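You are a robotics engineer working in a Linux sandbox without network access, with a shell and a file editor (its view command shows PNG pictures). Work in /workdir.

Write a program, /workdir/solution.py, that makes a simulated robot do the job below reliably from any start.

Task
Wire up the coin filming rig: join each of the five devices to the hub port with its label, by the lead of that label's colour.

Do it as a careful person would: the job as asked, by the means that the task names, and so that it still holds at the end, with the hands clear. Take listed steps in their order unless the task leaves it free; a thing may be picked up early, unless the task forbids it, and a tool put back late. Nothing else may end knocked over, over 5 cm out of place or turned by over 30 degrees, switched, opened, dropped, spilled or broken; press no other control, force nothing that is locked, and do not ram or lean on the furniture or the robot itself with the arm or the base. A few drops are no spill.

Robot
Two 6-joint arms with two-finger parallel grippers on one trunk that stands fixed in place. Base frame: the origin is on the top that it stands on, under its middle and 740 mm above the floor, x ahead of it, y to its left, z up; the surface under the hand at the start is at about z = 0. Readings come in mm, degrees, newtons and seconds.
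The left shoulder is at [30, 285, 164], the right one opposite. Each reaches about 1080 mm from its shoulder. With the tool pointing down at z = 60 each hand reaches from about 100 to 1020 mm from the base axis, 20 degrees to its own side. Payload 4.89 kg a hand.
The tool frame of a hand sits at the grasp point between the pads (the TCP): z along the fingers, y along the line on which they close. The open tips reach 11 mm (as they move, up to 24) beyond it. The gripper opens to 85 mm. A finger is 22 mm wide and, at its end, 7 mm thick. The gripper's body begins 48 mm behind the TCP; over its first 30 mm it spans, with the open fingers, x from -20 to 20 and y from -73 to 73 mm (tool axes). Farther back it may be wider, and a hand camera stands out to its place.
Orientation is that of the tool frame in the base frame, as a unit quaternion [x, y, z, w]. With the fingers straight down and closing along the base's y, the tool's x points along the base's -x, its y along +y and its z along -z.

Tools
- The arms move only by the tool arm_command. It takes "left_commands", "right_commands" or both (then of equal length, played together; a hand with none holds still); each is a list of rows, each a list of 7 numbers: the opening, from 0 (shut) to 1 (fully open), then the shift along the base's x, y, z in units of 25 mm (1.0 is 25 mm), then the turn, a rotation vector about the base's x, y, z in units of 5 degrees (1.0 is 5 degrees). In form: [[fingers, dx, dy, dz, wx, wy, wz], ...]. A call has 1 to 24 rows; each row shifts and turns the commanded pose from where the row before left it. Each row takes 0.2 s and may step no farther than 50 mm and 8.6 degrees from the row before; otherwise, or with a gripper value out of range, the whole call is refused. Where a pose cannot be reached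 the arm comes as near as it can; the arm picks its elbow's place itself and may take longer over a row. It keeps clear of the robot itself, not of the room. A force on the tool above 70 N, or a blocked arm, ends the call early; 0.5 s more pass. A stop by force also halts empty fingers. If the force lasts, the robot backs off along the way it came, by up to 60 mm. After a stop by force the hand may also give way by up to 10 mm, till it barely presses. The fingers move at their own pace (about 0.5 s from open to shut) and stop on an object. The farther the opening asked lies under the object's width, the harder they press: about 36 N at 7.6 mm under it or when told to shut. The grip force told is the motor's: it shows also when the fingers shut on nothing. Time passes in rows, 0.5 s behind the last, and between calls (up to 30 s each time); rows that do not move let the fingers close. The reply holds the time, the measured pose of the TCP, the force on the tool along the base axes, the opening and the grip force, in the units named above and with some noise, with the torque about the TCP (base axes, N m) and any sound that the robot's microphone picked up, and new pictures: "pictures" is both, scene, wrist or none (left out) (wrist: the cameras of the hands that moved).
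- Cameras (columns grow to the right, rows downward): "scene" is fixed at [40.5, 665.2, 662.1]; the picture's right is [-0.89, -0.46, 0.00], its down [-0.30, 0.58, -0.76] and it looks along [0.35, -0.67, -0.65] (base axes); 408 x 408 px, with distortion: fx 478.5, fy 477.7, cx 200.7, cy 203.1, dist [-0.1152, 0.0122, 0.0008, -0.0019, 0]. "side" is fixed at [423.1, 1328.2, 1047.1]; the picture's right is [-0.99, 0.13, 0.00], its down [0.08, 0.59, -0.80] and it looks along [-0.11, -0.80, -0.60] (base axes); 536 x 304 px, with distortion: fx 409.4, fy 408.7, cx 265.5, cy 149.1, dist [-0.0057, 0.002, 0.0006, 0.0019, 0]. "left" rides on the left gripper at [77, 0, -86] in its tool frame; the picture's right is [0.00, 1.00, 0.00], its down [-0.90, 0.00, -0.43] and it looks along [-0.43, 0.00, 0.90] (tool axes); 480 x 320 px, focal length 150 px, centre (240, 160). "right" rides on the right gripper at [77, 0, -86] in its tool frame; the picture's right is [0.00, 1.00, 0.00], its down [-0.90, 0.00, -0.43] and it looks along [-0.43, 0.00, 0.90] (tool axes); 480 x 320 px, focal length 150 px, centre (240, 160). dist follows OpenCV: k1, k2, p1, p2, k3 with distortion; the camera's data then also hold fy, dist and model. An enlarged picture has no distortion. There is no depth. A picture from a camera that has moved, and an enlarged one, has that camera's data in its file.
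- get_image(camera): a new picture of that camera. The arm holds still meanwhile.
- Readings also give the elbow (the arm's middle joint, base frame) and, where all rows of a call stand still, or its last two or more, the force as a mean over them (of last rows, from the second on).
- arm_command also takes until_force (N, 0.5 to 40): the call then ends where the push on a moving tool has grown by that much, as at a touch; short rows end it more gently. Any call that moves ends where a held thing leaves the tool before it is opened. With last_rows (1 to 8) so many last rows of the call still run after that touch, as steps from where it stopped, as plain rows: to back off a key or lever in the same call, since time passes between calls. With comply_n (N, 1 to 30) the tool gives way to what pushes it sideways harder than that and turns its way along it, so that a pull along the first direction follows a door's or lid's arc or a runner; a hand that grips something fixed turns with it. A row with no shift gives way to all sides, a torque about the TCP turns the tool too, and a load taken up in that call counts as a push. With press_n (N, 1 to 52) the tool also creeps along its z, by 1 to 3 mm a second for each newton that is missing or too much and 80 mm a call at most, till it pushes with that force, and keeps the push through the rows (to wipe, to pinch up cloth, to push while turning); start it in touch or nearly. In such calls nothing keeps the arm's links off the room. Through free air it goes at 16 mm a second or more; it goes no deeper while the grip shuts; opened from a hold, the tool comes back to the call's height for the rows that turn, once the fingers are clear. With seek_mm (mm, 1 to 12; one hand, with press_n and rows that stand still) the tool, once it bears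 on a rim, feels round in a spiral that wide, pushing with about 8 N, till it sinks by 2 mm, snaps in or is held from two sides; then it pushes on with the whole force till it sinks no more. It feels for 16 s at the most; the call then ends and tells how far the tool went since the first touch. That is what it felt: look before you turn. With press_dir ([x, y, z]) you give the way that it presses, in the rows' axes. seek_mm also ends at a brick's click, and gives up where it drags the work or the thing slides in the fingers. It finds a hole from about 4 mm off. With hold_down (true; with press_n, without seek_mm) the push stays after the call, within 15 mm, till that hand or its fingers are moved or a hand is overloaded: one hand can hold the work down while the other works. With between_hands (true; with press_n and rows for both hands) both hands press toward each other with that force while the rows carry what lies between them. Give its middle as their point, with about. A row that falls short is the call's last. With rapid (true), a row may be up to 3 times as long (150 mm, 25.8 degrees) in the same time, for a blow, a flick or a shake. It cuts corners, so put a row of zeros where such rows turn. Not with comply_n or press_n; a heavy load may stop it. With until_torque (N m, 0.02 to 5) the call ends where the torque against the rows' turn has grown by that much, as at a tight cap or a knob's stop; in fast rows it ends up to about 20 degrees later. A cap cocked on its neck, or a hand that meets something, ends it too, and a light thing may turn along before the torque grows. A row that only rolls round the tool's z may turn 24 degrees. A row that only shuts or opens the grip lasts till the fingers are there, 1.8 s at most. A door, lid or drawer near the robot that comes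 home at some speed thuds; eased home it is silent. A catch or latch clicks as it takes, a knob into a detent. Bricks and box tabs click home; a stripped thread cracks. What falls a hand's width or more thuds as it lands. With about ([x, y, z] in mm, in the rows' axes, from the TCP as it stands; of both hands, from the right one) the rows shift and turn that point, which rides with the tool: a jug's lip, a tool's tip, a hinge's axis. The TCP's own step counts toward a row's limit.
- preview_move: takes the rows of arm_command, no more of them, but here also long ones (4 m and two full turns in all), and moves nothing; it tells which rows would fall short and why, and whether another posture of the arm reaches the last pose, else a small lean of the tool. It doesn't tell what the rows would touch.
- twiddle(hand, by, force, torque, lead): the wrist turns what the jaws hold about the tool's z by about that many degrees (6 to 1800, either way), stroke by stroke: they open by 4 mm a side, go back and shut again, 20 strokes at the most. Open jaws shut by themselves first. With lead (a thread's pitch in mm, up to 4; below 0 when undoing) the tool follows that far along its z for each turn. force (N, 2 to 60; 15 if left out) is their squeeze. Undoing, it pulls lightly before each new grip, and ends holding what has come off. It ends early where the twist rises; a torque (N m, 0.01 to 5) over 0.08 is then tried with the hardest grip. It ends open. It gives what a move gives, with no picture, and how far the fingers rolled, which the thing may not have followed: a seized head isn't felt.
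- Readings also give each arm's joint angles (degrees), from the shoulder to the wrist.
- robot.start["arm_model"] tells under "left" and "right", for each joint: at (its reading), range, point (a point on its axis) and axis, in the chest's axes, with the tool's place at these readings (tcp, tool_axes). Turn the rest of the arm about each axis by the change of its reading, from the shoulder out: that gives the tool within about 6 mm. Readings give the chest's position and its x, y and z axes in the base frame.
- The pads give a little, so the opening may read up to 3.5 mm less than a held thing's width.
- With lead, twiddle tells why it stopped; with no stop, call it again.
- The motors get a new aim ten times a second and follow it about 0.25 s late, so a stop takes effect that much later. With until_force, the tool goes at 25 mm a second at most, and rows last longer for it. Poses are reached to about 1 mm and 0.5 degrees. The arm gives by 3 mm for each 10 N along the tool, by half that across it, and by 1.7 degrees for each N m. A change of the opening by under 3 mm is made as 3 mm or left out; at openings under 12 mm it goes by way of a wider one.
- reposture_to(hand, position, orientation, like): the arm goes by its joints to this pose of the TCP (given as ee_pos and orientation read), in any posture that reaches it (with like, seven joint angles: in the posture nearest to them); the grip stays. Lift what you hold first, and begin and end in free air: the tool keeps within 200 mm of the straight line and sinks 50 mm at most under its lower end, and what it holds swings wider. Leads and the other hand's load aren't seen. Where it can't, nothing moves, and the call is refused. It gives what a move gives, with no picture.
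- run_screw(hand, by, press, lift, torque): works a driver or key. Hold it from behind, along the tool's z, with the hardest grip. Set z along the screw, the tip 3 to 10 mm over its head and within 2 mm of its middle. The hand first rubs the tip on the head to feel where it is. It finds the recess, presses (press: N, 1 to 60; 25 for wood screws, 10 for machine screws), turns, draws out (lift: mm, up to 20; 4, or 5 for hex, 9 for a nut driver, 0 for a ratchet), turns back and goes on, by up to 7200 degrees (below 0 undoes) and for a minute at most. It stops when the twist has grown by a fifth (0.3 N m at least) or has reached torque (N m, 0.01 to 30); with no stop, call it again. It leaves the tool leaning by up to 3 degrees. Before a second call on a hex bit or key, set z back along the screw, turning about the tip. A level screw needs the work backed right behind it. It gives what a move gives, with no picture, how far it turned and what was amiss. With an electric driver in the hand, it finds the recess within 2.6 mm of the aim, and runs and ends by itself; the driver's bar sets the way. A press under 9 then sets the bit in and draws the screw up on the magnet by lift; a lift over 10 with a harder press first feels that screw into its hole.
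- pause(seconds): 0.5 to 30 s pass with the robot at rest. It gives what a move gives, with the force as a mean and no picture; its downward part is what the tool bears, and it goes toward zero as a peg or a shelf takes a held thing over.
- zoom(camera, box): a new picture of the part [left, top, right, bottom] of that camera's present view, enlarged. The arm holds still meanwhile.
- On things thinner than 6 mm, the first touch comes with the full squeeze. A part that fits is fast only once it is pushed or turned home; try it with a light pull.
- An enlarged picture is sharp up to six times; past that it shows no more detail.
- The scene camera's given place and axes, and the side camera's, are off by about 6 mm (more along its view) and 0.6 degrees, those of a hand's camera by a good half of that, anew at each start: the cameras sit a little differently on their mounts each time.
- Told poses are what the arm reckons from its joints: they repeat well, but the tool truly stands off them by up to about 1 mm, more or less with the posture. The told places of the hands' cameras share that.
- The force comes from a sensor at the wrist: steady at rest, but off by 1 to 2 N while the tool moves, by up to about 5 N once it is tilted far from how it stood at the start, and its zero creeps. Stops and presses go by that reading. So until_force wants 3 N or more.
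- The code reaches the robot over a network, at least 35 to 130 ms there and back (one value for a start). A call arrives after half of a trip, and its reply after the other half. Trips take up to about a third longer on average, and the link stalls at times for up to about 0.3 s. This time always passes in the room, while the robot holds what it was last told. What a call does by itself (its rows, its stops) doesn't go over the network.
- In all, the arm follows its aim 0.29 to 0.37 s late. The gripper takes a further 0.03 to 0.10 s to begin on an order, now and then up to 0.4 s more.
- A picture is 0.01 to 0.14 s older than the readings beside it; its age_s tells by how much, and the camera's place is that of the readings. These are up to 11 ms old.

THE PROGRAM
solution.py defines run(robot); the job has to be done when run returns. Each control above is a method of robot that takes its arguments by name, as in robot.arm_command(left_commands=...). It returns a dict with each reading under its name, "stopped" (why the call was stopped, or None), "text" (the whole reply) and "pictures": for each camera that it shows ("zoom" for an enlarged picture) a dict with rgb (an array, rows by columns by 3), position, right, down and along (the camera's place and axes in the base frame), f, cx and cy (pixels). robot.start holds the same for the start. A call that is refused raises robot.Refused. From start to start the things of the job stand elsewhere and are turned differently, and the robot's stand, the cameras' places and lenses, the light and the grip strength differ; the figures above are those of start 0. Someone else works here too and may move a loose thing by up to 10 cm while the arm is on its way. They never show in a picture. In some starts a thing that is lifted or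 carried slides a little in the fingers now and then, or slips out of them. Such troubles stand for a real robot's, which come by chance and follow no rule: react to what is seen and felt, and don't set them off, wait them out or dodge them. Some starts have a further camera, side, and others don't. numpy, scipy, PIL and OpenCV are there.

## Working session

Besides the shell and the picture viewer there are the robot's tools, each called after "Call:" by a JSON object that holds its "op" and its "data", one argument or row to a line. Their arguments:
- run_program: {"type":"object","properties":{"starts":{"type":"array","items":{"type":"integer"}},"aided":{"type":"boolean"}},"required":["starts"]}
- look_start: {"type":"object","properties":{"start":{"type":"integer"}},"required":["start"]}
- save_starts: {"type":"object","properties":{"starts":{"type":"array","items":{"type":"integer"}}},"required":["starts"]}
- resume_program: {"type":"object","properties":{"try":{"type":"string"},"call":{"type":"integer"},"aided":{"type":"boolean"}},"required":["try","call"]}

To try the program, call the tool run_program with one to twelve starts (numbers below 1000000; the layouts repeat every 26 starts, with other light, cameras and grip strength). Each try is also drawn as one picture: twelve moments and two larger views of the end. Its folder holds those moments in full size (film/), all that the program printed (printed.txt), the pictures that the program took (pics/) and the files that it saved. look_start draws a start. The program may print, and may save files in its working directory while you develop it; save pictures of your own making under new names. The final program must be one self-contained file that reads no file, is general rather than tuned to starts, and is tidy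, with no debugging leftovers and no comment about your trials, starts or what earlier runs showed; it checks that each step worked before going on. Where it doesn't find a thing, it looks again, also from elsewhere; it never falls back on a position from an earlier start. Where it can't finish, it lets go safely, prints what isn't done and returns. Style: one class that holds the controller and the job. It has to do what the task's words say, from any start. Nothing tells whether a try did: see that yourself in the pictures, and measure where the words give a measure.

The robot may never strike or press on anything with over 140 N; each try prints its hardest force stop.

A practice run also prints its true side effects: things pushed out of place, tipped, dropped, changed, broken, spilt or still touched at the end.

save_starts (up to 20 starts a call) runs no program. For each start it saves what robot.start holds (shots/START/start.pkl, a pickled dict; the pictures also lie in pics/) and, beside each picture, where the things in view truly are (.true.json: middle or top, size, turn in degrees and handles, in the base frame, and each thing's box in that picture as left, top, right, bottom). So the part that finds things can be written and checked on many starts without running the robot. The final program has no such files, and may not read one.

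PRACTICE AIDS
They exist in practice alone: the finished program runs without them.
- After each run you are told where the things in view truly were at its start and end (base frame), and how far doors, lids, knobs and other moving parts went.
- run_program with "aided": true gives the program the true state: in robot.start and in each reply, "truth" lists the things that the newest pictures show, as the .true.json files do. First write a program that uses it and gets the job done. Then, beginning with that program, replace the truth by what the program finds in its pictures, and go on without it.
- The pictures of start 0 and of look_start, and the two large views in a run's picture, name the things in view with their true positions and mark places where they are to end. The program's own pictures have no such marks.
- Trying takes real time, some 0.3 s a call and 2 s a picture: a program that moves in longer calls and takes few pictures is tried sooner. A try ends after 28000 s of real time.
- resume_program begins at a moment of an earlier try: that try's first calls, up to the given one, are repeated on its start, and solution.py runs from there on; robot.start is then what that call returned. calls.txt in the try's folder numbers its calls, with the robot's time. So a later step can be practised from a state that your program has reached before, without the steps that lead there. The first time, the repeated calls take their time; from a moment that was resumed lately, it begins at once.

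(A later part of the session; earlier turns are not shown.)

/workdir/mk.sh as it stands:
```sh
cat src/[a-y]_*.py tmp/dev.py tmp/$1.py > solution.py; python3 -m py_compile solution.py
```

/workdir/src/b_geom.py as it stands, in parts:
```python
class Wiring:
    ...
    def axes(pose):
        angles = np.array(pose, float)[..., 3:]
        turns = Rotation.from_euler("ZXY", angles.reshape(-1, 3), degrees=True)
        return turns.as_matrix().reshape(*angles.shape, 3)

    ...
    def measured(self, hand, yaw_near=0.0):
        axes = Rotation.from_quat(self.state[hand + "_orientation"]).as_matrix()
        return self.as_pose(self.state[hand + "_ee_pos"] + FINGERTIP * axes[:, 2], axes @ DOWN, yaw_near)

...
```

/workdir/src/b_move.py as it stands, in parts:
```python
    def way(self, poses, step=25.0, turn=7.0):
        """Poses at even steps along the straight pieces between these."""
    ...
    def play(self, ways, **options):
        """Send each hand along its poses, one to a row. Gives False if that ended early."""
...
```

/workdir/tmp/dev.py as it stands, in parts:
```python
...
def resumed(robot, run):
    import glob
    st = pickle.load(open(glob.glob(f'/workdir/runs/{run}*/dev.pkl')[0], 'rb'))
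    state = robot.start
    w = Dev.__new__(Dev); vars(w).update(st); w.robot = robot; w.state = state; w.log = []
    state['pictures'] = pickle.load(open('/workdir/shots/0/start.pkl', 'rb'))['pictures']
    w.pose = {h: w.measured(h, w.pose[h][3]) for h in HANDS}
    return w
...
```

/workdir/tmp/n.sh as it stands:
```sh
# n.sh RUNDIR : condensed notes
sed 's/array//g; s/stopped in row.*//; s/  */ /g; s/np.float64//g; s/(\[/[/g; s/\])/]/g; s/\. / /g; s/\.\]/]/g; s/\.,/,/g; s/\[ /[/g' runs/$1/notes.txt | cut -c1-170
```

```bash
cd /workdir && cat src/e_plan.py; sh tmp/n.sh 025_start2 | head -120
```

```text
    # ------------------------------------------------------------------ choosing what to do

    def taken(self, plug):
        """A map of where leads lie, without this plug and the lead just behind it."""
        own = np.zeros(plug.chart.seen.shape, np.uint8)
        spine = np.array([self.place([x, 0, 0], plug.pose) for x in (20, -13)]
                         + [pose[:3] for pose in plug.lead[:44]])
        cells = np.int32(spine[:, 1::-1] + [BENCH[1], 0])
        cv2.polylines(own, [cells[:2]], False, 1, PLUGS[plug.colour][0] + 9)
        cv2.polylines(own, [cells[1:]], False, 1, 13)
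        own = own.astype(bool) & plug.chart.masks[plug.colour]
        return np.float32(np.any(list(plug.chart.masks.values()), 0) & ~own)

    def crowding(self, plug, pose, width):
        """The share of the room that the fingers need around a pose which leads take up."""
        half = width / 2 + FINGER_GAP + 11
        room = np.mgrid[-16:17:2, -half:half + 1, 0:1].reshape(3, -1).T
        return self.lookup(plug.taken, self.place(room, pose)).mean()

    def destination(self, plug, plugs):
        """The box for a plug, such that its lead ends up in a plain bend."""
        names = self.free_ports(plug.colour)
        mates = [other for other in plugs if other.colour == plug.colour and other is not plug]
        if len(names) == 1 or not mates:
            return min(names, key=lambda name: np.linalg.norm(self.boxes[name][:2] - plug.pose[:2]))
        left = self.axes(plug.pose)[:, 1] + self.axes(mates[0].pose)[:, 1] + [0, 0.3, 0]
        return names[int(left @ (plug.pose - mates[0].pose)[:3] > 0)]

    def anchor(self, colour):
        """The port in which one end of a lead already sits, or None."""
        return next((self.port(*port) for port in self.filled if port[0] == colour), None)

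    def unwound(self, plug):
        """A plug's pose with its yaw counted so that turning it to its port leaves no loop."""
        anchor = self.anchor(plug.colour)
        middle = 0 if anchor is None else 70 * np.sign(self.port(plug.colour, plug.name)[1] - anchor[1])
        return plug.pose + self.shift(yaw=360 * np.round((middle - plug.pose[3]) / 360))

    def grasps(self, width, yaws=(0,), rolls=(0,), pitches=PITCHES):
        """Poses of a hand in the frame of a plug or a lead, with the fingertips just off the bench."""
        grasps = np.array([self.shift(-3 * (width > CORD), 0, 0, yaw, roll, pitch)
                           for yaw in yaws for roll in rolls for pitch in pitches])
        grasps[:, 2] = self.lowest(width, grasps) - HOUSING_HEIGHT / 2
        return grasps

    @staticmethod
    def lowest(width, poses):
        """The least height of hand poses at which the open fingers keep off the bench."""
        tilts = np.abs(np.sin(np.radians(poses[..., 4:])))
        return tilts @ [width / 2 + FINGER_GAP + 6, 11] + (1.5 if width > CORD else 0.9)

    def strain(self, hand, frames, grasps, touching=None):
        """How cramped an arm is, by parking place of the other hand, frame and grasp."""
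        poses = self.beside(np.asarray(frames)[..., None, :], grasps)
        room = self.clearance(hand, poses.reshape(-1, 6), self.parking(OTHER[hand]), touching)
        room = room.reshape(-1, *poses.shape[:-1])
        return np.where(room < LEAST_ROOM, np.inf, np.maximum(MARGIN - room, 0))

    def hold_costs(self, poses, width, grasps):
        """The cost of taking something up, by hand, parking place, its pose and the grasp."""
        poses = np.atleast_2d(poses)
        awkward = np.abs(grasps[:, 3:] - [0, 0, -15 * (width > CORD)]) @ [0.02, 1.0, 0.3]
        costs = np.array([self.strain(hand, [poses, poses + self.shift(z=45)], grasps).max(1)
                          - SIDE[hand] * poses[:, 1:2] / 100 for hand in HANDS])
        return costs + awkward + 2 * np.arange(costs.shape[1])[:, None, None]

    def plug_costs(self, plug, poses):
        """The cost of taking a plug straight to its port, by hand, parking place, pose and grasp."""
        width, _, tip = PLUGS[plug.colour]
        seat, grasps = self.seat(plug.colour, plug.name), self.grasps(width)
        frames = self.beside(seat, [self.shift(), self.shift(-tip - 5), self.shift(-tip - 5, 0, 30)])
        at_port = np.array([self.strain(hand, frames, grasps, plug.name).max(1, keepdims=True)
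                            - SIDE[hand] * seat[1] / 100 for hand in HANDS])
        return at_port + self.hold_costs(poses, width, grasps)

    def cheapest(self, plug, costs, grasps, pose, width, goal):
        """The cheapest step from a pose to a goal for which the arm also has its ways, or None."""
        best = costs.min(2)
        for side, rank in sorted(np.argwhere(best < np.inf), key=lambda index: best[tuple(index)])[:5]:
            hand, grasp = HANDS[side], grasps[costs[side, rank].argmin()]
            home, park = self.home(hand), self.parking(OTHER[hand])[rank]
            lifted, arrived = self.beside([pose + self.shift(z=45), goal], grasp)
            if all(self.route(hand, start, end, park, ceiling, LEAST_ROOM, 3) for start, end, ceiling
                   in ((lifted, arrived, 140), (home, lifted, 400), (arrived, home, 400))):
                return SimpleNamespace(colour=plug.colour, name=plug.name, pose=pose,
                                       width=width, goal=goal, hand=hand, park=park, grasp=grasp,
                                       held=None, cost=best[side, rank])
        return None

    def plug_step(self, plug):
        """A step that takes a plug straight to its port, or None."""
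        width, _, tip = PLUGS[plug.colour]
        goal = self.beside(self.seat(plug.colour, plug.name), self.shift(-tip - 5, 0, 30))
        step = self.cheapest(plug, plug.costs, self.grasps(width), plug.pose, width, goal)
        if step:
            step.action = self.plug_in
        return step

    def is_slack(self, colour, start, goal, length):
        """Whether a point that has this much lead to its plugged end may go from start to goal."""
        anchor = self.anchor(colour)
        return anchor is None or (np.linalg.norm(goal[:2] - anchor[:2])
                                  < max(np.linalg.norm(start[:2] - anchor[:2]), 0.7 * length))

    def handles(self, plug):
        """Where a plug can be moved by: its housing, and straight stretches of its lead."""
        stretch = np.outer(range(-10, 11, 2), [1, 0, 0])
        spots = [(0, plug.pose, PLUGS[plug.colour][0])] if plug.quality else []
        spots += [(20 + 5 * index, plug.lead[index], CORD) for index in range(4, min(len(plug.lead), 42), 3)
                  if self.lookup(plug.chart.masks[plug.colour], self.place(stretch, plug.lead[index])).mean() > 0.7]
        for along, pose, width in spots:
            grasps = self.grasps(width, (0, 180, -180), (0, -8, 8) if width > CORD else (0,), (-20, -10, 0, 10, 20))
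            costs = self.hold_costs(pose, width, grasps)[:, :, 0]
            costs += 150 * self.crowding(plug, pose, width) + 25 * self.misses_near(plug.colour, pose)
            if costs.min() < np.inf:
                yield SimpleNamespace(along=along, pose=pose, width=width, grasps=grasps, costs=costs)

    def shift_step(self, plug):
        """A step that brings a plug to where it lies free and can go to its port, or None.

        Held near, a plug goes along with the hand and turns as its lead swings. Held far
        behind, it only follows a pull.
        """
        moves = np.array([[far * np.cos(way), far * np.sin(way)] for way in np.radians(range(0, 360, 30))
                          for far in (35, 60, 90, 125, 165, 210)])
        ahead, aside = moves.T
        offsets = np.c_[moves, 0 * ahead, np.clip(0.4 * aside, -70, 70), 0 * moves]
        goals = self.beside(plug.pose, offsets)
        doubts = [self.shift(12, 0, 0, 20), self.shift(-12, 12, 0, -20), self.shift(0, -12)]
        landings = np.concatenate([goals + doubt for doubt in doubts])
        hopeless = 50 + 0.1 * np.linalg.norm(goals[:, :2] - [self.bench[0] - 130, 0], axis=1)
        worth = self.plug_costs(plug, landings).min((0, 1, 3)).reshape(len(doubts), -1)
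        worth = np.minimum(worth, hopeless).mean(0)
        worth += [200 * self.crowding(plug, goal, PLUGS[plug.colour][0] + 14) for goal in goals]
        worth += 0.04 * np.hypot(ahead, aside) + self.random.uniform(0, 2, len(goals))
        worth[self.lookup(plug.chart.seen, goals) < 1] = np.inf
        options = []
        for handle in self.handles(plug):
            loose = min(handle.along / 140, 1)
            costs = worth + handle.costs.min() + loose * (4 + 0.15 * np.abs(aside) + 0.4 * np.maximum(ahead, 0))
            costs += (1 - loose) * 0.12 * np.maximum(-ahead, 0)
            moved = self.beside(plug.pose, offsets * [1, 1, 1, 1 - loose, 1, 1])
            options += [(cost, handle, goal) for cost, goal
                        in zip(costs, self.beside(moved, self.offset(plug.pose, handle.pose)))
                        if cost < np.inf and self.is_slack(plug.colour, handle.pose, goal, LEAD - handle.along)]
        for cost, handle, goal in sorted(options, key=lambda option: option[0])[:60]:
            costs = np.maximum(handle.costs, self.hold_costs(goal, handle.width, handle.grasps)[:, :, 0])
            step = self.cheapest(plug, costs, handle.grasps, handle.pose, handle.width, goal + self.shift(z=25))
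            if step:
                step.action, step.goal, step.cost = self.lay_aside, goal, cost
                return step
        return None

    def misses_near(self, colour, pose):
        """How often a try to take a lead at about this place has come to nothing."""
        return sum(colour == other and np.linalg.norm(place[:2] - pose[:2]) < 15 for other, place in self.misses)

    def choose(self, plugs):
        """The next step. Plugs that lie free go first, then leads already begun, then the farthest."""
        tasks = []
        for plug in plugs:
            plug.name = self.destination(plug, plugs)
            plug.pose = self.unwound(plug)
            plug.lead = self.trace(plug.chart, plug.colour, plug.pose)
            plug.taken, plug.costs = self.taken(plug), self.plug_costs(plug, plug.pose)[:, :, 0]
            misses = self.misses_near(plug.colour, plug.pose)
            rank = 600 * max(1.8 - plug.quality, 0) + 300 * len(self.free_ports(plug.colour)) - plug.pose[0]
            hindrance = (2500 * self.crowding(plug, plug.pose, PLUGS[plug.colour][0]) + 250 * misses
                         + 15 * max(plug.costs.min() - 20, 0))
            tasks.append((rank + 400 + 50 * misses, self.shift_step, plug))
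            if plug.quality and hindrance < np.inf:
                tasks.append((rank + hindrance, self.plug_step, plug))
        for _, plan, plug in sorted(tasks, key=lambda task: task[0]):
            step = plan(plug)
            self.note("plan", plan.__name__, plug.colour, plug.name, plug.pose[[0, 1, 3]].round(), plug.quality, self.crowding(plug, plug.pose, PLUGS[plug.colour][0]), step and (step.width, step.hand, step.grasp[3:], step.park[:2], round(step.cost), step.pose[[0, 1, 3]].round(), step.goal[[0, 1, 3]].round()))
            if step:
                return step
        return None
[40] {'h': [414, 10, 0], 'y': [415, 370, 1], 'b': [415, 170, -1], 'r': [415, 270, 0], 'g': [415, -320, 0], 'w': [408, -180, -1]} [415.26 10.11] {'left', 'right'}
[45] plan plug_step red red [318 208 100] 2.4 0.0 (12, 'left', [0, 0, -15], [270, -286], -5, [318, 208, 100], [383, 270, -0])
[53] loose [317.06 208.53 6.57 100.5 3.14 -0.76] 1.0
[53] plug [317.16 208.82 6.2 100.44 0.45 -0.3 ] 1.0
[66] port [414.58 270.17 26 0.65] [0.01 -0 0.71] 1.0
[66] slip [0.04 0.15] [0.23 0.21]
[76] pushed [-2.97 -0.15 -1.19 0.16 0.02 0.91] [0.1, -0.2, -2.7]
[80] entered True -0.14 [0.5, 0.2, 0.7]
[83] pushed [-3.02 -0.09 -1.17 0.15 -0.1 0.78] [0.4, 0.1, 1.2]
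[89] port [409.72 270.32 26 0.53] [-4.86 0.21 -0.12] 1.0
[89] slip [0.46 0.33] [0.23 0.21]
[97] pushed [-6.54 -0.42 1.18 0.31 0.24 0.44] [1.2, -0.1, 0.9]
[101] entered False -4.36 [1.6, -0.3, 0.2]
[109] port [415.59 270.34 26 0.61] [5.88 -0.04 0.08] 1.0
[109] slip [0.54 0.54] [0.23 0.21]
[119] pushed [-6.2 -0.18 -3.68 -0.02 0.16 1.48] [0.8, -0.4, -3.6]
[123] entered True -0.36 [1.4, -0.4, 0.6]
[126] pushed [-5.97 -0.14 -3.83 0.02 0.5 1.13] [1.8, 2.5, -1.0]
[130] SETBACK the left arm was stopped on its way (
[138] plan plug_step white hub [356 -117 -96] 1.88 0.0 (20, 'right', [0, 0, -15], [270, 286], 9, [356, -117, -96], [387, -28, 0])
[147] loose [354.2 -120.64 6.65 -81.89 1.92 2.08] 0.98
[147] plug [354.26 -120.82 6.37 -81.96 1.04 0.6 ] 0.93
[160] port [414.95 -28.35 26 0.59] [0.79 -0.14 0.46] 1.0
[160] slip [-0.1 0.38] [-0 0.23]
[170] pushed [0.24 0.21 0.15 0.11 0.03 0.61] snap [-2.0, 0.1, 0.2]
[176] plan plug_step white white [294 -94 -80] 1.92 0.0 (20, 'right', [0, 0, -15], [270, 286], -3, [294, -94, -80], [381, -179, -1])
[185] loose [292.48 -97.95 6.36 -78.69 0.97 1.55] 1.0
[185] plug [292.5 -97.98 6.24 -78.75 0.59 0.64] 1.0
[198] port [408.75 -179.23 26 -0.98] [1.08 0.32 -0.3 ] 1.0
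[198] slip [-0.06 -0.65] [0.21 0.48]
[208] pushed [6.4 -0.64 -2.18 -0.09 -0.22 1.33] [1.7, -2.1, -2.1]
[212] entered True -0.04 [0.0, -0.1, 1.8]
[215] pushed [6.47 -0.66 -1.94 -0.2 -0.21 1.67] [0.6, 0.2, 1.3]
[220] SETBACK the right arm was stopped on its way (
[228] plan shift_step white white [369 -135 -183] 1.66 0.0 (20, 'right', [180, 0, -10], [270, 286], 9, [369, -135, -183], [319, -210, -152])
[234] lost [365.98 -135.73 5.99 -164.65 0.04 0.02] 0.14
[234] SETBACK the white plug is not as it was seen
[237] plan shift_step white white [366 -135 -189] 1.91 0.0 (20, 'right', [180, 0, -10], [270, 286], 37, [366, -135, -189], [341, -299, -123])
[243] lost [365.77 -136.26 6 -175.57 0.09 0 ] 0.23
[243] SETBACK the white plug is not as it was seen
[246] plan plug_step blue blue [181 3 -64] 2.4 0.0 (17, 'left', [0, 0, -20], [270, -286], 0, [181, 3, -64], [388, 170, -1])
[253] loose [181.33 3.56 6.13 -64.71 -1.38 1.94] 1.0
[253] plug [181.34 3.57 6.08 -64.68 -0.55 0.95] 1.0
[271] port [414.5 168.99 26 1.06] [-0.35 -1.15 1.57] 1.0
[271] slip [-0.05 0.03] [-0.01 -0.01]
[281] pushed [1.95 0.27 -0.55 -0.14 -0.04 0.55] snap [-0.1, 0.7, 0.0]
[287] plan plug_step blue hub [142 -20 -91] 2.4 0.0 (17, 'right', [0, 0, -15], [270, 286], 0, [142, -20, -91], [388, 10, 1])
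[295] loose [141.34 -19.68 4.68 -90.73 -0.55 1.65] 1.0
[295] plug [141.48 -19.27 5.15 -90.4 0.32 1.16] 1.0
[314] port [415.37 9.47 26 0.93] [0.8 -0.4 0.34] 1.0
[314] slip [0.09 -0.05] [0.11 0.33]
[324] pushed [1.41 0.73 -0.88 0.1 -0.13 0.65] snap [-0.5, 2.9, 0.5]
[331] plan shift_step white white [367 -136 -189] 1.75 0.0 (20, 'right', [180, 0, -10], [270, 286], 60, [367, -136, -189], [340, -299, -123])
[337] lost [365.64 -136.2 6 -185.97 -0.02 0.08] 0.13
[337] SETBACK the white plug is not as it was seen
[340] plan shift_step red red [390 262 74] 1.75 0.12 (5, 'left', [0, 0, 0], [270, -286], 13, [341, 125, 66], [296, -34, 66])
[363] SETBACK the left arm was stopped on its way (
[379] plan plug_step red red [384 244 16] 2.07 0.01 (12, 'left', [0, 0, -15], [270, -286], -5, [384, 244, 16], [384, 270, 1])
[386] loose [389.77 239.91 5.18 20.5 6.83 -3.86] 0.4
[386] lost [389.77 239.91 5.18 20.5 6.83 -3.86] 0.4
[386] SETBACK the red plug is not as it was seen
[389] plan plug_step red hub [360 202 57] 2.4 0.01 (12, 'left', [0, 0, -15], [270, -286], -2, [360, 202, 57], [383, 48, 1])
[396] loose [358.51 201.58 7.22 57.25 4.99 0.58] 0.99
[396] plug [358.51 201.58 7.22 57.25 4.99 0.58] 0.99
[409] port [415.94 48.55 26 -0.6 ] [0.8 0.33 -1.53] 1.0
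[409] slip [-0.11 0.46] [-0.23 -0.33]
[420] pushed [0.04 -0.07 0.24 -0.2 0.1 0.7 ] snap [0.7, -0.9, 0.9]
[426] plan plug_step red red [384 243 17] 2.03 0.0 (12, 'left', [0, 0, -15], [270, -286], -5, [384, 243, 17], [384, 270, 1])
[434] loose [388.79 240.24 6.55 22.4 7.62 -2.97] 0.31
[434] lost [388.79 240.24 6.55 22.4 7.62 -2.97] 0.31
[434] SETBACK the red plug is not as it was seen
[436] plan shift_step red red [384 242 25] 1.93 0.01 (5, 'left', [0, 0, 0], [270, -286], 0, [347, 227, 27], [313, 227, 32])
[448] opening 7.2
[448] SETBACK the fingers have not closed on the red lead as they should
[454] plan shift_step red red [384 242 24] 1.96 0.01 (5, 'left', [0, 0, 0], [270, -286], 0, [334, 219, 38], [312, 195, 34])
[468] SETBACK the left arm was stopped on its way (
[478] plan shift_step red red [382 242 21] 1.97 0.01 (5, 'left', [0, 0, 0], [270, -286], 0, [319, 190, 66], [286, 177, 66])
[494] SETBACK the left arm was stopped on its way (
[505] plan shift_step red red [380 242 17] 1.98 0.0 (5, 'left', [0, 0, 0], [270, -286], 2, [312, 163, 92], [255, 145, 92])
[523] SETBACK the left arm was stopped on its way (
[534] plan plug_step red red [362 251 27] 2.4 0.0 (12, 'left', [0, 0, -15], [270, -286], -5, [362, 251, 27], [384, 270, 1])
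[540] loose [360.74 251.51 6.6 26.75 4.01 -1.11] 0.95
[540] plug [360.74 251.51 6.6 26.75 4.01 -1.11] 0.95
[552] port [388.5 247.61 26 9.66] [-27.33 -22.43 9.04] 1.0
[552] slip [-0.2 -0.06] [0.27 0.19]
[563] pushed [22.43 -0.05 -0.35 0.18 0.02 0.09] snap [-0.2, 0.2, -0.7]
[569] plan shift_step green hub [222 -404 -104] 2.4 0.01 (5, 'right', [0, 0, 0], [270, 286], 3, [263, -249, -108], [284, -162, -108])
[599] plan plug_step green hub [241 -317 -104] 2.4 0.02 (16, 'right', [0, 0, -15], [270, 286], -4, [241, -317, -104], [384, -65, -1])
[607] loose [240.75 -317.13 4.89 -104.57 0.13 0.69] 0.99
[607] plug [240.92 -316.85 5.24 -104.37 0.57 0.54] 0.99
[625] port [416.01 -66.13 26 0.75] [1.27 -0.6 1.35] 0.88
[625] slip [0.35 -0.01] [-0.01 0.26]
[627] SETBACK the right arm was stopped on its way (
[636] plan plug_step green hub [388 -92 8] 2.04 0.05 (16, 'right', [0, 0, -15], [270, 286], 0, [388, -92, 8], [385, -67, 1])
[641] lost [388.16 -91.54 6 7.61 0 0 ] 0.0
[641] SETBACK the green plug is not as it was seen
[644] plan plug_step green hub [388 -92 7] 2.05 0.04 (16, 'right', [0, 0, -15], [270, 286], 0, [388, -92, 7], [385, -67, 1])
[649] lost [388.19 -91.53 6 7.41 0 0 ] 0.0
[649] SETBACK the green plug is not as it was seen
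[652] plan shift_step green hub [388 -92 7] 2.08 0.04 (5, 'right', [0, 0, 0], [270, 286], 5, [349, -99, 12], [318, -89, 17])
[663] blocked 2.4
[679] plan plug_step green hub [365 -91 1] 2.12 0.02 (16, 'right', [0, 0, -15], [270, 286], -1, [365, -91, 1], [385, -67, 1])
[685] SETBACK the right arm was stopped on its way (
[687] plan plug_step green hub [372 -136 -38] 1.76 0.06 (16, 'right', [0, 0, -15], [270, 286], -2, [372, -136, -38], [385, -67, 1])
[692] lost [371.8 -136.02 6 -37.76 0 0 ] 0.0
[692] SETBACK the green plug is not as it was seen
[694] plan plug_step green hub [365 -92 -0] 2.15 0.02 (16, 'right', [0, 0, -15], [270, 286], -1, [365, -92, -0], [385, -67, 1])
[700] SETBACK the right arm was stopped on its way (
[702] plan plug_step green hub [372 -136 -39] 1.72 0.05 (16, 'right', [0, 0, -15], [270, 286], -2, [372, -136, -39], [385, -67, 1])
[707] lost [371.71 -136.06 6 -38.98 0 0 ] 0.0
[707] SETBACK the green plug is not as it was seen
[710] plan shift_step green hub [365 -91 -4] 2.18 0.02 (5, 'right', [0, 0, 0], [270, 286], 3, [325, -90, 1], [328, -62, 11])
[734] plan plug_step green hub [374 -56 8] 2.4 0.0 (16, 'right', [0, 0, -15], [270, 286], -1, [374, -56, 8], [385, -67, 1])
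[740] SETBACK the right arm was stopped on its way (
[743] plan plug_step green hub [374 -56 8] 2.38 0.01 (16, 'right', [0, 0, -15], [270, 286], -1, [374, -56, 8], [385, -67, 1])
[749] SETBACK the right arm was stopped on its way (
[752] plan shift_step green hub [374 -56 8] 2.35 0.01 (5, 'right', [0, 0, 0], [270, 286], 5, [334, -63, 8], [303, -53, 13])
[776] filled 5
```

```bash
cd /workdir && sed -n 55,66p runs/025_start2/calls.txt | cut -c1-260; for s in 1 3 4 5 7 11 17; do echo == $s; grep -E "pushed|entered" runs/025_start$s/notes.txt | sed 's/  */ /g' | cut -c1-110; done
```

```text
55 66.3 s zoom
56 66.5 s zoom
57 71.5 s arm_command
58 72.8 s arm_command
59 74.0 s arm_command
60 76.5 s arm_command
61 77.8 s arm_command
62 80.0 s arm_command
63 81.3 s arm_command
64 82.7 s arm_command
65 85.0 s arm_command
66 88.7 s arm_command
== 1
[103] pushed [ 7.34 0.49 -1. 0. -0.15 0.13] snap [6.2, -0.8, -3.7]
[146] pushed [ 2.58 -0.41 -0.85 0.05 -0.06 0.84] snap [-0.6, 0.2, -1.7]
[188] pushed [ 1.33 0.2 -0.73 -0.13 0.34 0.69] snap [-2.8, 0.5, -1.1]
[234] pushed [11.26 0.57 -0.55 0.07 0.05 0.66] snap [0.0, 2.5, 0.2]
[309] pushed [16.17 -0.43 -1.93 -0.05 -0.04 1.06] snap [0.0, 0.0, -3.0]
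[348] pushed [-0.02 0.14 -1.03 0.44 0.18 0.45] [-2.3, -0.2, -1.7]
[351] entered True -0.17 [0.7, -0.1, 0.1]
[354] pushed [ 0.5 0.33 -1.34 0.11 0.55 1.48] [-0.7, 1.1, -0.3]
[370] pushed [-5.58 -0.44 1.21 0.46 0.37 0.1 ] [0.1, -0.5, -0.2]
[374] entered False -4.59 [0.6, -0.6, -0.3]
[436] pushed [-0.75 0.07 -0.45 0.1 0.19 1.89] snap [-0.8, 0.7, 0.3]
[612] pushed [ 2.12 0.31 -1.08 -0.44 0.23 0.57] snap [1.1, 0.0, -1.8]
[728] pushed [ 0.75 -0.39 -0.24 0.03 0.06 0.63] snap [-1.3, 0.0, -0.1]
[784] pushed [20.92 5.58 0.4 0.17 0.57 1.08] snap [0.2, 3.9, -1.0]
== 3
[73] pushed [-7.66 -0.84 -0.64 -0.03 0.02 0.68] [-2.0, -0.2, -0.1]
[77] entered False -4.42 [0.0, 0.5, 0.0]
[94] pushed [ 0.22 0.23 0.33 0.15 -0.1 0.79] snap [-2.6, -0.6, -3.8]
[131] pushed [ 1.56 -0.59 -0.15 0.25 -0.07 0.73] snap [-2.0, -0.9, 0.3]
[168] pushed [-3.14 0.06 0.47 -0.2 0.16 0.6 ] [-2.1, 1.2, 2.7]
[171] entered True -0.23 [0.4, 0.3, 1.8]
[174] pushed [-2.83 0.11 0.89 -0.21 0.04 1.75] [-0.7, 0.3, -0.3]
[190] pushed [-2.42 -0.15 0.41 -0.11 -0.06 0.37] [-0.7, -0.3, 0.1]
[194] entered True -0.24 [0.6, 0.2, 1.2]
[197] pushed [-2.32 -0.09 0.56 -0.07 0.28 1.29] [-1.2, 0.4, 0.3]
[213] pushed [-9.78 0.4 -3.04 0.11 -0.05 1.29] [-1.5, 0.3, 0.1]
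[217] entered False -4.2 [0.2, -0.1, 0.3]
[235] pushed [-2.36 0.6 0.27 0.28 0.31 0.59] [-0.9, 2.8, 1.5]
[238] entered True -0.2 [-0.3, 3.1, 1.6]
[241] pushed [ 1.89 0.53 -0.08 0.04 0.23 0.95] snap [-0.9, 0.2, 0.2]
[275] pushed [ 7.93 -0.13 -1.13 -0.14 0.08 -0.28] snap [6.3, -0.8, -3.7]
[320] pushed [ 1.15 -0.28 -0.55 -0.15 0.03 0.34] snap [-0.5, -0.2, 0.3]
[364] pushed [9.01 1.76 0.07 0.08 0.34 0.63] snap [-2.0, 3.7, -0.3]
[412] pushed [ 0.8 0.85 -0.41 0.19 0.4 0.74] snap [-2.5, 0.0, -1.1]
[456] pushed [ 2.85 0.2 -0.32 0.02 0.1 0.21] snap [4.2, -1.3, -0.8]
[533] pushed [ 0.99 0.66 -0.82 0.38 -0. 0.56] snap [-1.3, -0.2, -0.4]
[603] pushed [12.96 -0.85 -1.15 0.13 -0.26 0.73] snap [-0.9, -1.3, -1.3]
== 4
[73] pushed [ 0.58 0.34 0.02 -0.1 0.1 0.4 ] snap [-1.1, -0.9, 0.0]
[114] pushed [ 1.66 0.18 -0.54 0.1 0.3 0.7 ] snap [-1.3, 0.4, -1.3]
[151] pushed [ 1.92 -0.17 -0.83 0.19 -0.03 0.8 ] snap [-1.6, 0.0, -2.0]
[196] pushed [ 0.19 -0.1 0.57 -0.12 0.29 0.6 ] snap [-0.9, -0.2, -0.8]
[232] pushed [ 0.4 -0.28 0.27 -0.03 0.04 0.5 ] snap [-0.6, -0.1, -0.6]
[271] pushed [ 3.81 0.29 -0.06 -0.06 -0.14 0.58] snap [-6.6, -0.3, 6.8]
[315] pushed [-4.34 0.62 -0.37 0.18 -0.23 0.58] [-1.6, -0.7, -2.0]
[318] entered True -0.59 [-0.8, 0.3, -0.7]
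[321] pushed [-4.48 0.58 -0.19 -0.12 0.06 1.16] [-1.0, -1.1, -1.1]
[336] pushed [-8.25 0.76 2.65 0.01 -0.21 0.46] [-0.8, 0.7, -0.4]
[340] entered False -5.84 [0.9, 0.3, -0.7]
[357] pushed [ 1.05 0.76 -0.85 -0.02 0.04 0.46] snap [-2.1, -0.3, 0.4]
[400] pushed [ 0.76 0.52 -0.46 -0.11 -0.17 0.75] snap [-0.7, -0.1, -1.8]
[480] pushed [ 0.39 0.43 -0.19 -0.14 -0.19 0.95] snap [-1.5, 0.4, -0.7]
[548] pushed [ 4.93 0.01 -1.22 0.02 0.48 0.43] snap [5.5, 1.6, -5.4]
== 5
[74] pushed [ 1.49 -0.4 -1.51 0.05 -0.17 0.55] snap [5.0, 0.0, -3.9]
[113] pushed [ 3.74 0.34 -0.83 -0.03 -0.17 0.53] snap [2.6, -0.3, -2.9]
[152] pushed [ 4.47 -0.11 -0.89 0.06 0.27 0.53] snap [6.3, -0.6, -2.3]
[191] pushed [ 3.68 0.31 -0.65 0.02 0.04 0.35] snap [4.8, -0.8, -1.6]
[238] pushed [ 2.45 0.31 -1.21 -0.38 0.2 0.53] snap [4.7, -1.6, -1.7]
[285] pushed [ 3.95 -0.32 -0.67 -0.1 -0.35 0.31] snap [9.3, -1.4, -0.6]
[363] pushed [ 3.16 0.68 -1.03 0.27 0.04 0.81] snap [1.1, -0.7, -0.7]
[437] pushed [11.26 -0.58 -1.55 0.27 -0.44 1.14] snap [3.0, -1.6, -3.1]
[508] pushed [ 3.15 -0.89 -0.86 0.22 0.16 0.21] snap [3.7, -1.4, -1.6]
[548] pushed [20.38 1.01 0.21 -0.19 -0.19 0.36] snap [-7.6, -0.2, 1.1]
== 7
[78] pushed [ 1.42 -0.23 0. -0.21 -0.03 0.17] snap [-1.4, 0.9, -0.1]
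[115] pushed [ 1.03 0.28 0.12 -0.16 0.16 0.56] snap [-1.9, -0.3, 0.5]
[157] pushed [ 5.23 -1.79 -0.22 -0.14 -0.02 0.21] snap [8.1, -4.2, -1.8]
[226] pushed [ 1.95 0.19 -0.65 -0.13 0.23 0.87] snap [-2.4, -0.7, 0.1]
[268] pushed [19.28 -0.19 -0.56 -0.11 0.19 0.79] snap [-1.8, 0.0, -0.3]
[334] pushed [ 1.24 -0.75 -0.06 -0.32 0.38 0.35] snap [-2.3, 0.5, 0.0]
[376] pushed [15.41 0.71 -0.53 0.06 0.24 0.61] snap [-2.6, 1.8, 0.1]
[429] pushed [ 0.84 0. 1.14 -0.16 0.36 0.89] snap [-1.9, 0.2, 0.8]
[512] pushed [ 6.52 -0.37 -1.03 0.23 -0.09 0.67] snap [-13.4, 1.7, 14.8]
== 11
[73] pushed [ 1.08 -0.46 -0.14 0.3 0.06 0.76] snap [-1.4, 0.2, -0.8]
[110] pushed [ 2.02 0.22 -1.44 0.16 0.14 0.48] snap [-2.2, -0.5, -0.6]
[144] pushed [ 1.22 0.65 -0.26 0.08 0.35 0.85] snap [0.3, 1.8, -1.6]
[208] pushed [ 1.63 0.52 -0.79 -0.08 0.18 1. ] snap [-0.6, -0.5, -1.0]
[252] pushed [ 1.37 0.23 -1. -0.19 0.09 1.13] snap [-0.6, 0.7, -0.5]
[299] pushed [ 2.39 -0.38 -0.49 -0.16 0.17 1. ] snap [0.2, -0.1, -0.6]
[352] pushed [-0.33 -0.26 0.08 0.21 0. 1.24] snap [-1.8, -1.0, -1.7]
[404] pushed [63.24 8.65 0.57 0.52 0.91 1.75] snap [5.8, 1.3, -1.7]
[453] pushed [ 1.51 -0.03 -0.41 0.09 -0.15 1.03] snap [-1.0, -1.4, -1.4]
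[496] pushed [ 0.17 -0.14 -0.37 0.15 0.2 0.58] snap [-0.4, 0.2, -0.4]
== 17
[75] pushed [ 3.6 0.17 -1.2 -0.03 -0.04 0.22] snap [2.4, -0.7, -0.5]
[116] pushed [ 6.19 -0.01 -1.23 0.41 -0.2 1.81] snap [-1.1, -0.2, 1.6]
[155] pushed [ 8.52 -0.31 -1.69 0.07 -0.06 0.52] snap [4.5, 0.4, -3.6]
[214] pushed [ 5.4 0.69 -0.75 -0.1 -0.1 1.69] snap [0.2, 0.6, 1.5]
[370] pushed [ 7.03 0.53 -1.52 0.06 0.24 2.11] snap [-1.6, 0.6, 0.4]
[458] pushed [ 5.35 -0.5 -0.72 -0.04 -0.23 0.94] snap [-1.6, -0.2, -0.1]
[552] pushed [ 3.21 0.48 -0.89 0.34 0.25 0.24] snap [3.9, 2.0, -0.5]
[595] pushed [14.37 -4.3 -0.88 0.14 -0.46 1.27] snap [5.0, -2.5, -2.1]
[640] pushed [ 7.03 0.61 -1.48 -0.19 -0.04 1.06] snap [-1.6, 1.9, -3.3]
[802] pushed [ 0.82 -0.06 0.05 -0.22 0.02 0.23] snap [7.5, -1.8, -5.3]
```

```bash
cd /workdir && cat > tmp/x6.py <<'EOF'
def run(robot):
    w = resumed(robot, '025_start2')
    hand = 'left'
    w.opening[hand] = 0
    w.pose[hand] = w.measured(hand)
    start = w.pose[hand].copy()
    ahead = np.r_[w.axes(start * [0,0,0,1,0,0])[:, 0], 0, 0, 0]
    w.heard = ''
    w.play({hand: w.way([start, start + 10 * ahead], 3.0)[1:]})
    for k in range(24):
        w.play({hand: [w.pose[hand] + ahead * 1.0] * 3})
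        print(k + 11, (w.measured(hand) - start).round(2), w.state[hand + '_wrist_force'], w.state[hand + '_moment'], w.heard, w.state['stopped'])
        if w.heard or w.state['stopped']: break
EOF
sh mk.sh x6
```

```text
(no output)
```

Call:
{"op": "resume_program", "data": {
  "try": "025_start2",
  "call": 59
}}

```text
start 2: the program ran to its end; ended at 90 s after 12 calls; force stops 0; side effects: rig mic lead a is still touched; picture: runs/026_start2/film.png
truly, at the start (base frame, mm): yellow lead middle [163.0, 199.0, 3.0]; yellow plug middle [105.0, 312.0, 6.0], turned 17.0 degrees; yellow plug middle [149.0, 326.0, 6.0], turned 17.0 degrees; red lead middle [370.0, 79.0, 3.0]; red plug middle [317.0, 211.0, 6.0], turned 10.0 degrees; red plug middle [370.0, 195.0, 6.0], turned 24.0 degrees; blue lead middle [106.0, 107.0, 3.0]; blue plug middle [140.0, -16.0, 6.0], turned -154.0 degrees; blue plug middle [181.0, 4.0, 6.0], turned -154.0 degrees; white lead middle [361.0, -43.0, 4.0]; white plug middle [305.0, -163.0, 6.0], turned 168.0 degrees; white plug middle [359.0, -168.0, 6.0], turned 161.0 degrees; green lead middle [230.0, -275.0, 3.0]; green plug middle [176.0, -393.0, 6.0], turned 166.0 degrees; green plug middle [221.0, -405.0, 6.0], turned 166.0 degrees; video camera middle [465.0, -320.0, 110.0], turned -90.0 degrees
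truly, at the end (base frame, mm): yellow lead middle [163.0, 199.0, 3.0]; red lead middle [335.0, 168.0, 8.0]; red plug middle [396.0, 253.0, 6.0], turned -7.0 degrees; blue lead middle [106.0, 107.0, 3.0]; blue plug middle [140.0, -16.0, 6.0], turned -154.0 degrees; blue plug middle [181.0, 4.0, 6.0], turned -154.0 degrees; white lead middle [322.0, -1.0, 4.0]; white plug middle [301.0, -126.0, 6.0], turned -178.0 degrees; white plug middle [356.0, -128.0, 6.0], turned -175.0 degrees; green lead middle [230.0, -275.0, 3.0]; green plug middle [176.0, -393.0, 6.0], turned 166.0 degrees; green plug middle [221.0, -405.0, 6.0], turned 166.0 degrees; microphone middle [466.0, 270.0, 96.0], turned -90.0 degrees; video microscope middle [465.0, 170.0, 105.0], turned -90.0 degrees; ring light middle [465.0, 370.0, 126.0], turned -90.0 degrees; video hub middle [465.0, 10.0, 34.0], turned -90.0 degrees
11 [ 8.76 -0.4  -0.94 -0.    0.    0.36] [-1.7, 0.3, -1.9] [-0.14, 0.26, -0.04]  None
12 [ 9.41 -0.05 -1.05 -0.13 -0.1   0.47] [-3.5, -1.7, -1.3] [-0.12, 0.34, -0.1]  None
13 [10.07 -0.3  -0.86 -0.    0.    0.58] [-6.4, 0.7, -0.5] [-0.09, 0.28, -0.02]  None
14 [10.72 -0.35 -0.87 -0.13 -0.09  0.7 ] [-8.8, -1.0, 0.5] [-0.15, 0.32, -0.08]  None
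15 [10.72 -0.25 -0.87 -0.13 -0.09  0.7 ] [-8.5, -1.2, 0.3] [-0.11, 0.32, -0.08]  None
16 [11.98 -0.4  -0.88 -0.    0.01  0.81] [-9.5, 1.1, 0.4] [-0.06, 0.29, -0.05]  None
17 [12.28 -0.26 -0.88 -0.13 -0.09  0.81] [-10.0, -0.6, 0.6] [-0.15, 0.37, -0.09]  None
18 [12.93 -0.26 -0.8  -0.13 -0.09  0.92] [-14.0, -0.7, 1.5] [-0.13, 0.36, -0.09]  None
19 [13.13 -0.36 -0.8  -0.13 -0.09  0.92] [-14.7, -0.8, 1.7] [-0.12, 0.41, -0.09]  None
20 [15.53 -0.41 -1.1  -0.11  0.02  0.92] [-11.7, -0.8, 1.9] [-0.11, 0.41, -0.09]  None
21 [17.28 -0.16 -0.98 -0.13 -0.09  0.81] [-9.6, -1.2, 0.9] [-0.11, 0.34, -0.11] snap None
```

```bash
cd /workdir && cat > tmp/x6.py <<'EOF'
def run(robot):
    w = resumed(robot, '025_start2')
    hand = 'left'
    w.opening[hand] = 0
    w.pose[hand] = w.measured(hand)
    start = w.pose[hand].copy()
    ahead = np.r_[w.axes(start * [0,0,0,1,0,0])[:, 0], 0, 0, 0]
    w.heard = ''
    w.play({hand: w.way([start, start + 39 * ahead], 3.0)[1:]}, until_force=30)
    print((w.measured(hand) - start).round(2), w.state['text'])
    for k in range(14):
        w.play({hand: [w.pose[hand] + ahead * 1.5] * 3})
        print(k, (w.measured(hand) - start).round(2), w.state[hand + '_wrist_force'], w.state[hand + '_moment'], w.heard, w.state['stopped'])
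        if w.heard or w.state['stopped']: break
EOF
sh mk.sh x6
```

```text
(no output)
```

Call:
{"op": "resume_program", "data": {
  "try": "025_start2",
  "call": 59
}}

```text
start 2: the program ran to its end; ended at 84 s after 7 calls; force stops 0; side effects: rig mic lead a is still touched; picture: runs/027_start2/film.png
truly, at the start (base frame, mm): yellow lead middle [163.0, 199.0, 3.0]; yellow plug middle [105.0, 312.0, 6.0], turned 17.0 degrees; yellow plug middle [149.0, 326.0, 6.0], turned 17.0 degrees; red lead middle [370.0, 79.0, 3.0]; red plug middle [317.0, 211.0, 6.0], turned 10.0 degrees; red plug middle [370.0, 195.0, 6.0], turned 24.0 degrees; blue lead middle [106.0, 107.0, 3.0]; blue plug middle [140.0, -16.0, 6.0], turned -154.0 degrees; blue plug middle [181.0, 4.0, 6.0], turned -154.0 degrees; white lead middle [361.0, -43.0, 4.0]; white plug middle [305.0, -163.0, 6.0], turned 168.0 degrees; white plug middle [359.0, -168.0, 6.0], turned 161.0 degrees; green lead middle [230.0, -275.0, 3.0]; green plug middle [176.0, -393.0, 6.0], turned 166.0 degrees; green plug middle [221.0, -405.0, 6.0], turned 166.0 degrees; video camera middle [465.0, -320.0, 110.0], turned -90.0 degrees
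truly, at the end (base frame, mm): yellow lead middle [163.0, 199.0, 3.0]; red lead middle [335.0, 168.0, 8.0]; red plug middle [405.0, 270.0, 25.0], turned -89.0 degrees; red plug middle [396.0, 253.0, 6.0], turned -7.0 degrees; blue lead middle [106.0, 107.0, 3.0]; blue plug middle [140.0, -16.0, 6.0], turned -154.0 degrees; blue plug middle [181.0, 4.0, 6.0], turned -154.0 degrees; white lead middle [322.0, -1.0, 4.0]; white plug middle [301.0, -126.0, 6.0], turned -178.0 degrees; white plug middle [356.0, -128.0, 6.0], turned -175.0 degrees; green lead middle [230.0, -275.0, 3.0]; green plug middle [176.0, -393.0, 6.0], turned 166.0 degrees; green plug middle [221.0, -405.0, 6.0], turned 166.0 degrees; microphone middle [466.0, 270.0, 96.0], turned -90.0 degrees; video microscope middle [465.0, 170.0, 105.0], turned -90.0 degrees; ring light middle [465.0, 370.0, 126.0], turned -90.0 degrees
[15.23 -0.15 -1.5  -0.01 -0.11  0.93] clock: 76.6
left_ee_pos: [391.7, 269.7, 46.2]
left_orientation: [-0.008, 0.992, 0.001, 0.123]
left_wrist_force: [7.3, -1.6, -2.8]
left_moment: [-0.1, 0.28, -0.1]
left_opening: 12.0
left_finger_force: 29.4
left_joint angles: [3.5, -3.2, 0.0, 151.1, 162.1, 91.1, 4.3]
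left_elbow: [36.0, 413.9, 588.1]
right_ee_pos: [269.9, -285.9, 269.5]
right_orientation: [0.001, 1.0, -0.001, 0.001]
right_wrist_force: [0.4, 0.9, 0.0]
right_moment: [-0.12, 0.06, 0.01]
right_opening: 85.2
right_finger_force: 0.0
right_joint angles: [0.1, -41.4, 0.0, 127.2, 85.9, 90.1, 0.2]
right_elbow: [-220.9, -414.1, 482.9]
left joints allow a turn about the tool's z of: [180.0, -170.0]
chest position: [-0.1, -0.0, 163.9]
chest axes: [[1.0, 0.0, -0.0001], [0.0, 1.0, 0.0], [0.0001, 0.0, 1.0]]
stopped in row 9 (left hand): the force on the tool changed by as much as was asked; the commanded pose now lies on the row's line, as far along as the tool got
0 [15.02 -0.1  -1.47 -0.14 -0.21  0.7 ] [0.8, 0.2, -2.5] [-0.1, 0.37, -0.08]  None
1 [15.02 -0.1  -1.47 -0.14 -0.21  0.7 ] [-3.5, 0.5, -1.3] [-0.06, 0.4, -0.06]  None
2 [15.08 -0.06 -1.38 -0.13 -0.09  0.81] [-8.0, 1.4, -0.1] [-0.08, 0.39, -0.05]  None
3 [16.53 -0.26 -1.3  -0.13 -0.09  0.92] [-9.4, 1.1, -0.8] [-0.02, 0.5, -0.04]  None
4 [16.58 -0.26 -1.21 -0.13 -0.09  1.05] [-12.9, 1.7, 0.1] [-0.01, 0.49, -0.04]  None
5 [17.98 -0.26 -1.81 -0.13 -0.09  1.05] [-12.4, 2.1, 0.0] [-0.06, 0.51, -0.01] snap None
```

```bash
cd /workdir && sh tmp/n.sh 025_start3 | grep -vE "loose|\] plug " | cut -c1-150; cat runs/025_start3/printed.txt | tail -5; ls runs/025_start3
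```

```text
[38] {'h': [414, -41, 1], 'y': [407, 328, 3], 'b': [415, 120, -2], 'r': [385, 219, -2], 'g': [400, -376, -7], 'w': [415, -231, 1]} [416.45 -40.98] {'r
[42] plan plug_step white hub [359 -189 -88] 1.99 0.0 (20, 'right', [0, 0, -25], [270, 286], 12, [359, -189, -88], [388, -80, 1])
[63] port [414.58 -78.66 26 0.5 ] [-0.26 0.62 -0.58] 1.0
[63] slip [-0.08 -0.12] [0.43 0.42]
[73] pushed [-7.66 -0.84 -0.64 -0.03 0.02 0.68] [-2.0, -0.2, -0.1]
[77] entered False -4.42 [0.0, 0.5, 0.0]
[84] port [415.57 -78.43 26 0.88] [0.99 0.22 0.38] 1.0
[84] slip [-0.08 -0.15] [0.43 0.42]
[94] pushed [0.22 0.23 0.33 0.15 -0.1 0.79] snap [-2.6, -0.6, -3.8]
[101] plan plug_step white white [307 -187 -70] 2.0 0.0 (20, 'right', [0, 0, -15], [270, 286], -4, [307, -187, -70], [388, -231, 1])
[121] port [415.11 -229.51 26 -0.61] [0.29 1.33 -1.92] 1.0
[121] slip [0 0.24] [-0.15 0.11]
[131] pushed [1.56 -0.59 -0.15 0.25 -0.07 0.73] snap [-2.0, -0.9, 0.3]
[137] plan plug_step red hub [356 116 79] 2.36 0.0 (12, 'left', [0, 0, -15], [270, -286], 7, [356, 116, 79], [382, -3, 1])
[157] port [414.45 -1.48 26 -0.13] [0.07 0.73 -1.01] 1.0
[157] slip [-0.15 0.12] [0.02 0.02]
[168] pushed [-3.14 0.06 0.47 -0.2 0.16 0.6 ] [-2.1, 1.2, 2.7]
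[171] entered True -0.23 [0.4, 0.3, 1.8]
[174] pushed [-2.83 0.11 0.89 -0.21 0.04 1.75] [-0.7, 0.3, -0.3]
[180] port [414.64 -1.25 26 -0.36] [0.18 0.23 -0.23] 1.0
[180] slip [-0.09 0.09] [0.02 0.02]
[190] pushed [-2.42 -0.15 0.41 -0.11 -0.06 0.37] [-0.7, -0.3, 0.1]
[194] entered True -0.24 [0.6, 0.2, 1.2]
[197] pushed [-2.32 -0.09 0.56 -0.07 0.28 1.29] [-1.2, 0.4, 0.3]
[203] port [412.01 -1.01 26 0.35] [-2.63 0.22 0.7 ] 1.0
[203] slip [-0.08 0.08] [0.02 0.02]
[213] pushed [-9.78 0.4 -3.04 0.11 -0.05 1.29] [-1.5, 0.3, 0.1]
[217] entered False -4.2 [0.2, -0.1, 0.3]
[224] port [414.58 -1.83 26 -0.01] [2.57 -0.83 -0.36] 1.0
[224] slip [-0.35 -0.17] [0.02 0.02]
[235] pushed [-2.36 0.6 0.27 0.28 0.31 0.59] [-0.9, 2.8, 1.5]
[238] entered True -0.2 [-0.3, 3.1, 1.6]
[241] pushed [1.89 0.53 -0.08 0.04 0.23 0.95] snap [-0.9, 0.2, 0.2]
[248] plan plug_step red red [317 139 53] 2.4 0.0 (12, 'left', [0, 0, -15], [270, -286], -4, [317, 139, 53], [353, 220, -2])
[266] port [383.76 218.03 26 -0.43] [-1.04 -0.9 1.76] 1.0
[266] slip [0.08 0.36] [0.19 -0.02]
[275] pushed [7.93 -0.13 -1.13 -0.14 0.08 -0.28] snap [6.3, -0.8, -3.7]
[282] plan plug_step yellow hub [267 355 91] 2.4 0.0 (12, 'left', [0, 0, -20], [270, -286], -2, [267, 355, 91], [387, 37, -0])
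[309] port [415.59 36.9 26 -0.66] [0.12 0.21 -0.65] 1.0
[309] slip [-0.22 0.04] [0.06 0.05]
[320] pushed [1.15 -0.28 -0.55 -0.15 0.03 0.34] snap [-0.5, -0.2, 0.3]
[327] plan plug_step yellow yellow [225 302 83] 2.4 0.0 (12, 'right', [0, 0, -15], [560, 300], 11, [225, 302, 83], [379, 327, 3])
[353] port [406.41 329.08 26 1.81] [-0.12 0.66 -0.95] 1.0
[353] slip [-0.02 0.07] [0.69 0.71]
[364] pushed [9.01 1.76 0.07 0.08 0.34 0.63] snap [-2.0, 3.7, -0.3]
[376] plan plug_step blue hub [175 -130 -65] 2.25 0.05 (17, 'right', [0, 0, -15], [270, 286], -2, [175, -130, -65], [388, -39, -1])
[402] port [415.51 -40.05 26 0.32] [0.66 -0.67 0.98] 1.0
[402] slip [0.08 0.14] [-0.05 0.44]
[412] pushed [0.8 0.85 -0.41 0.19 0.4 0.74] snap [-2.5, 0.0, -1.1]
[419] plan plug_step blue blue [224 -120 -61] 1.93 0.15 (17, 'left', [0, 0, -15], [270, -286], 4, [224, -120, -61], [388, 121, -2])
[431] blocked 5.07
[446] port [414.3 119.49 26 0.11] [-0.75 -0.73 2.02] 1.0
[446] slip [0.28 0.21] [-0.28 0.7 ]
[456] pushed [2.85 0.2 -0.32 0.02 0.1 0.21] snap [4.2, -1.3, -0.8]
[465] inspect blue blue [-0.24 0.64 -1.41] 0.75 [0.66 -1.94 3.93] 0.66
[465] inspect blue hub [-0.35 -2.13 0.3 ] 0.86 [0.53 0.77 -0.99] 0.91
[465] inspect red hub [-0.21 -2.23 0.24] 0.91 [0.33 0.32 -0.13] 0.52
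[465] inspect red red [0.95 0.25 -0.93] 0.83 [0.53 -0.79 2.57] 0.61
[465] inspect white hub [-0.4 -1.8 0.54] 0.84 [0.02 0.38 -0.99] 1.0
[465] inspect white white [0.15 -0.64 1.84] 0.97 [4.2 3.65 -0.14] 0.29
[465] inspect yellow hub [0.88 0.13 -1.39] 0.81 [0.54 0.06 0.5 ] 0.49
[465] inspect yellow yellow [1.55 -1.09 -0.53] 0.81 [0.68 0.33 -0.68] 0.85
[469] plan shift_step green hub [220 -446 -98] 2.4 0.01 (5, 'right', [0, 0, 0], [270, 286], 4, [244, -244, -68], [261, -120, -68])
[498] plan plug_step green hub [238 -323 -105] 2.4 0.01 (16, 'right', [0, 0, -15], [270, 286], -4, [238, -323, -105], [385, -115, 0])
[522] port [415.52 -116.1 26 0.54] [-0.41 -0.9 0.22] 1.0
[522] slip [0.34 0.14] [0.13 0.64]
[533] pushed [0.99 0.66 -0.82 0.38 -0 0.56] snap [-1.3, -0.2, -0.4]
[539] plan shift_step green green [184 -302 -90] 2.4 0.03 (5, 'right', [0, 0, 0], [270, 286], 9, [175, -173, -78], [175, -83, -78])
[568] plan plug_step green green [184 -213 -88] 2.32 0.03 (16, 'right', [0, 0, -11], [270, 286], 2, [184, -213, -88], [369, -372, -7])
[592] port [399.99 -375.46 26 -5.92] [-0.28 0.51 0.71] 1.0
[592] slip [0.16 0.19] [0.02 0.53]
[603] pushed [12.96 -0.85 -1.15 0.13 -0.26 0.73] snap [-0.9, -1.3, -1.3]
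[611] inspect blue blue [0.13 0.65 -1.54] 0.73 [0.44 -1.83 4.29] 0.65
[611] inspect blue hub [0.14 -1.74 0.03] 0.88 [0.54 0.79 -1.06] 0.93
[611] inspect green green [0.76 -0.16 -0.06] 0.84 [0.26 -0.04 0.51] 0.93
[611] inspect green hub [-0.31 -1.32 0.32] 0.86 [0.51 0.61 -0.63] 0.94
[611] inspect red hub [0.42 -1.93 0.02] 0.91 [0.32 0.36 -0.53] 0.55
[611] inspect red red [0.97 0.47 -1.15] 0.75 [0.58 -0.82 2.78] 0.56
[611] inspect white hub [-0.05 -1.42 0.29] 0.86 [0.02 0.46 -1.35] 1.0
[611] inspect white white [-0.1 -0.51 1.52] 0.98 [4.13 3.39 0.51] 0.3
[611] inspect yellow hub [2 0.46 -1.67] 0.84 [0.36 0.21 1.05] 0.49
[611] inspect yellow yellow [1.83 -0.79 -0.18] 0.73 [0.67 0.43 -1.03] 0.9
[616] filled 10
[616] filled 10
real 1359
calls.txt
dev.pkl
film
film.png
notes.txt
pics
printed.txt
solution.py
```

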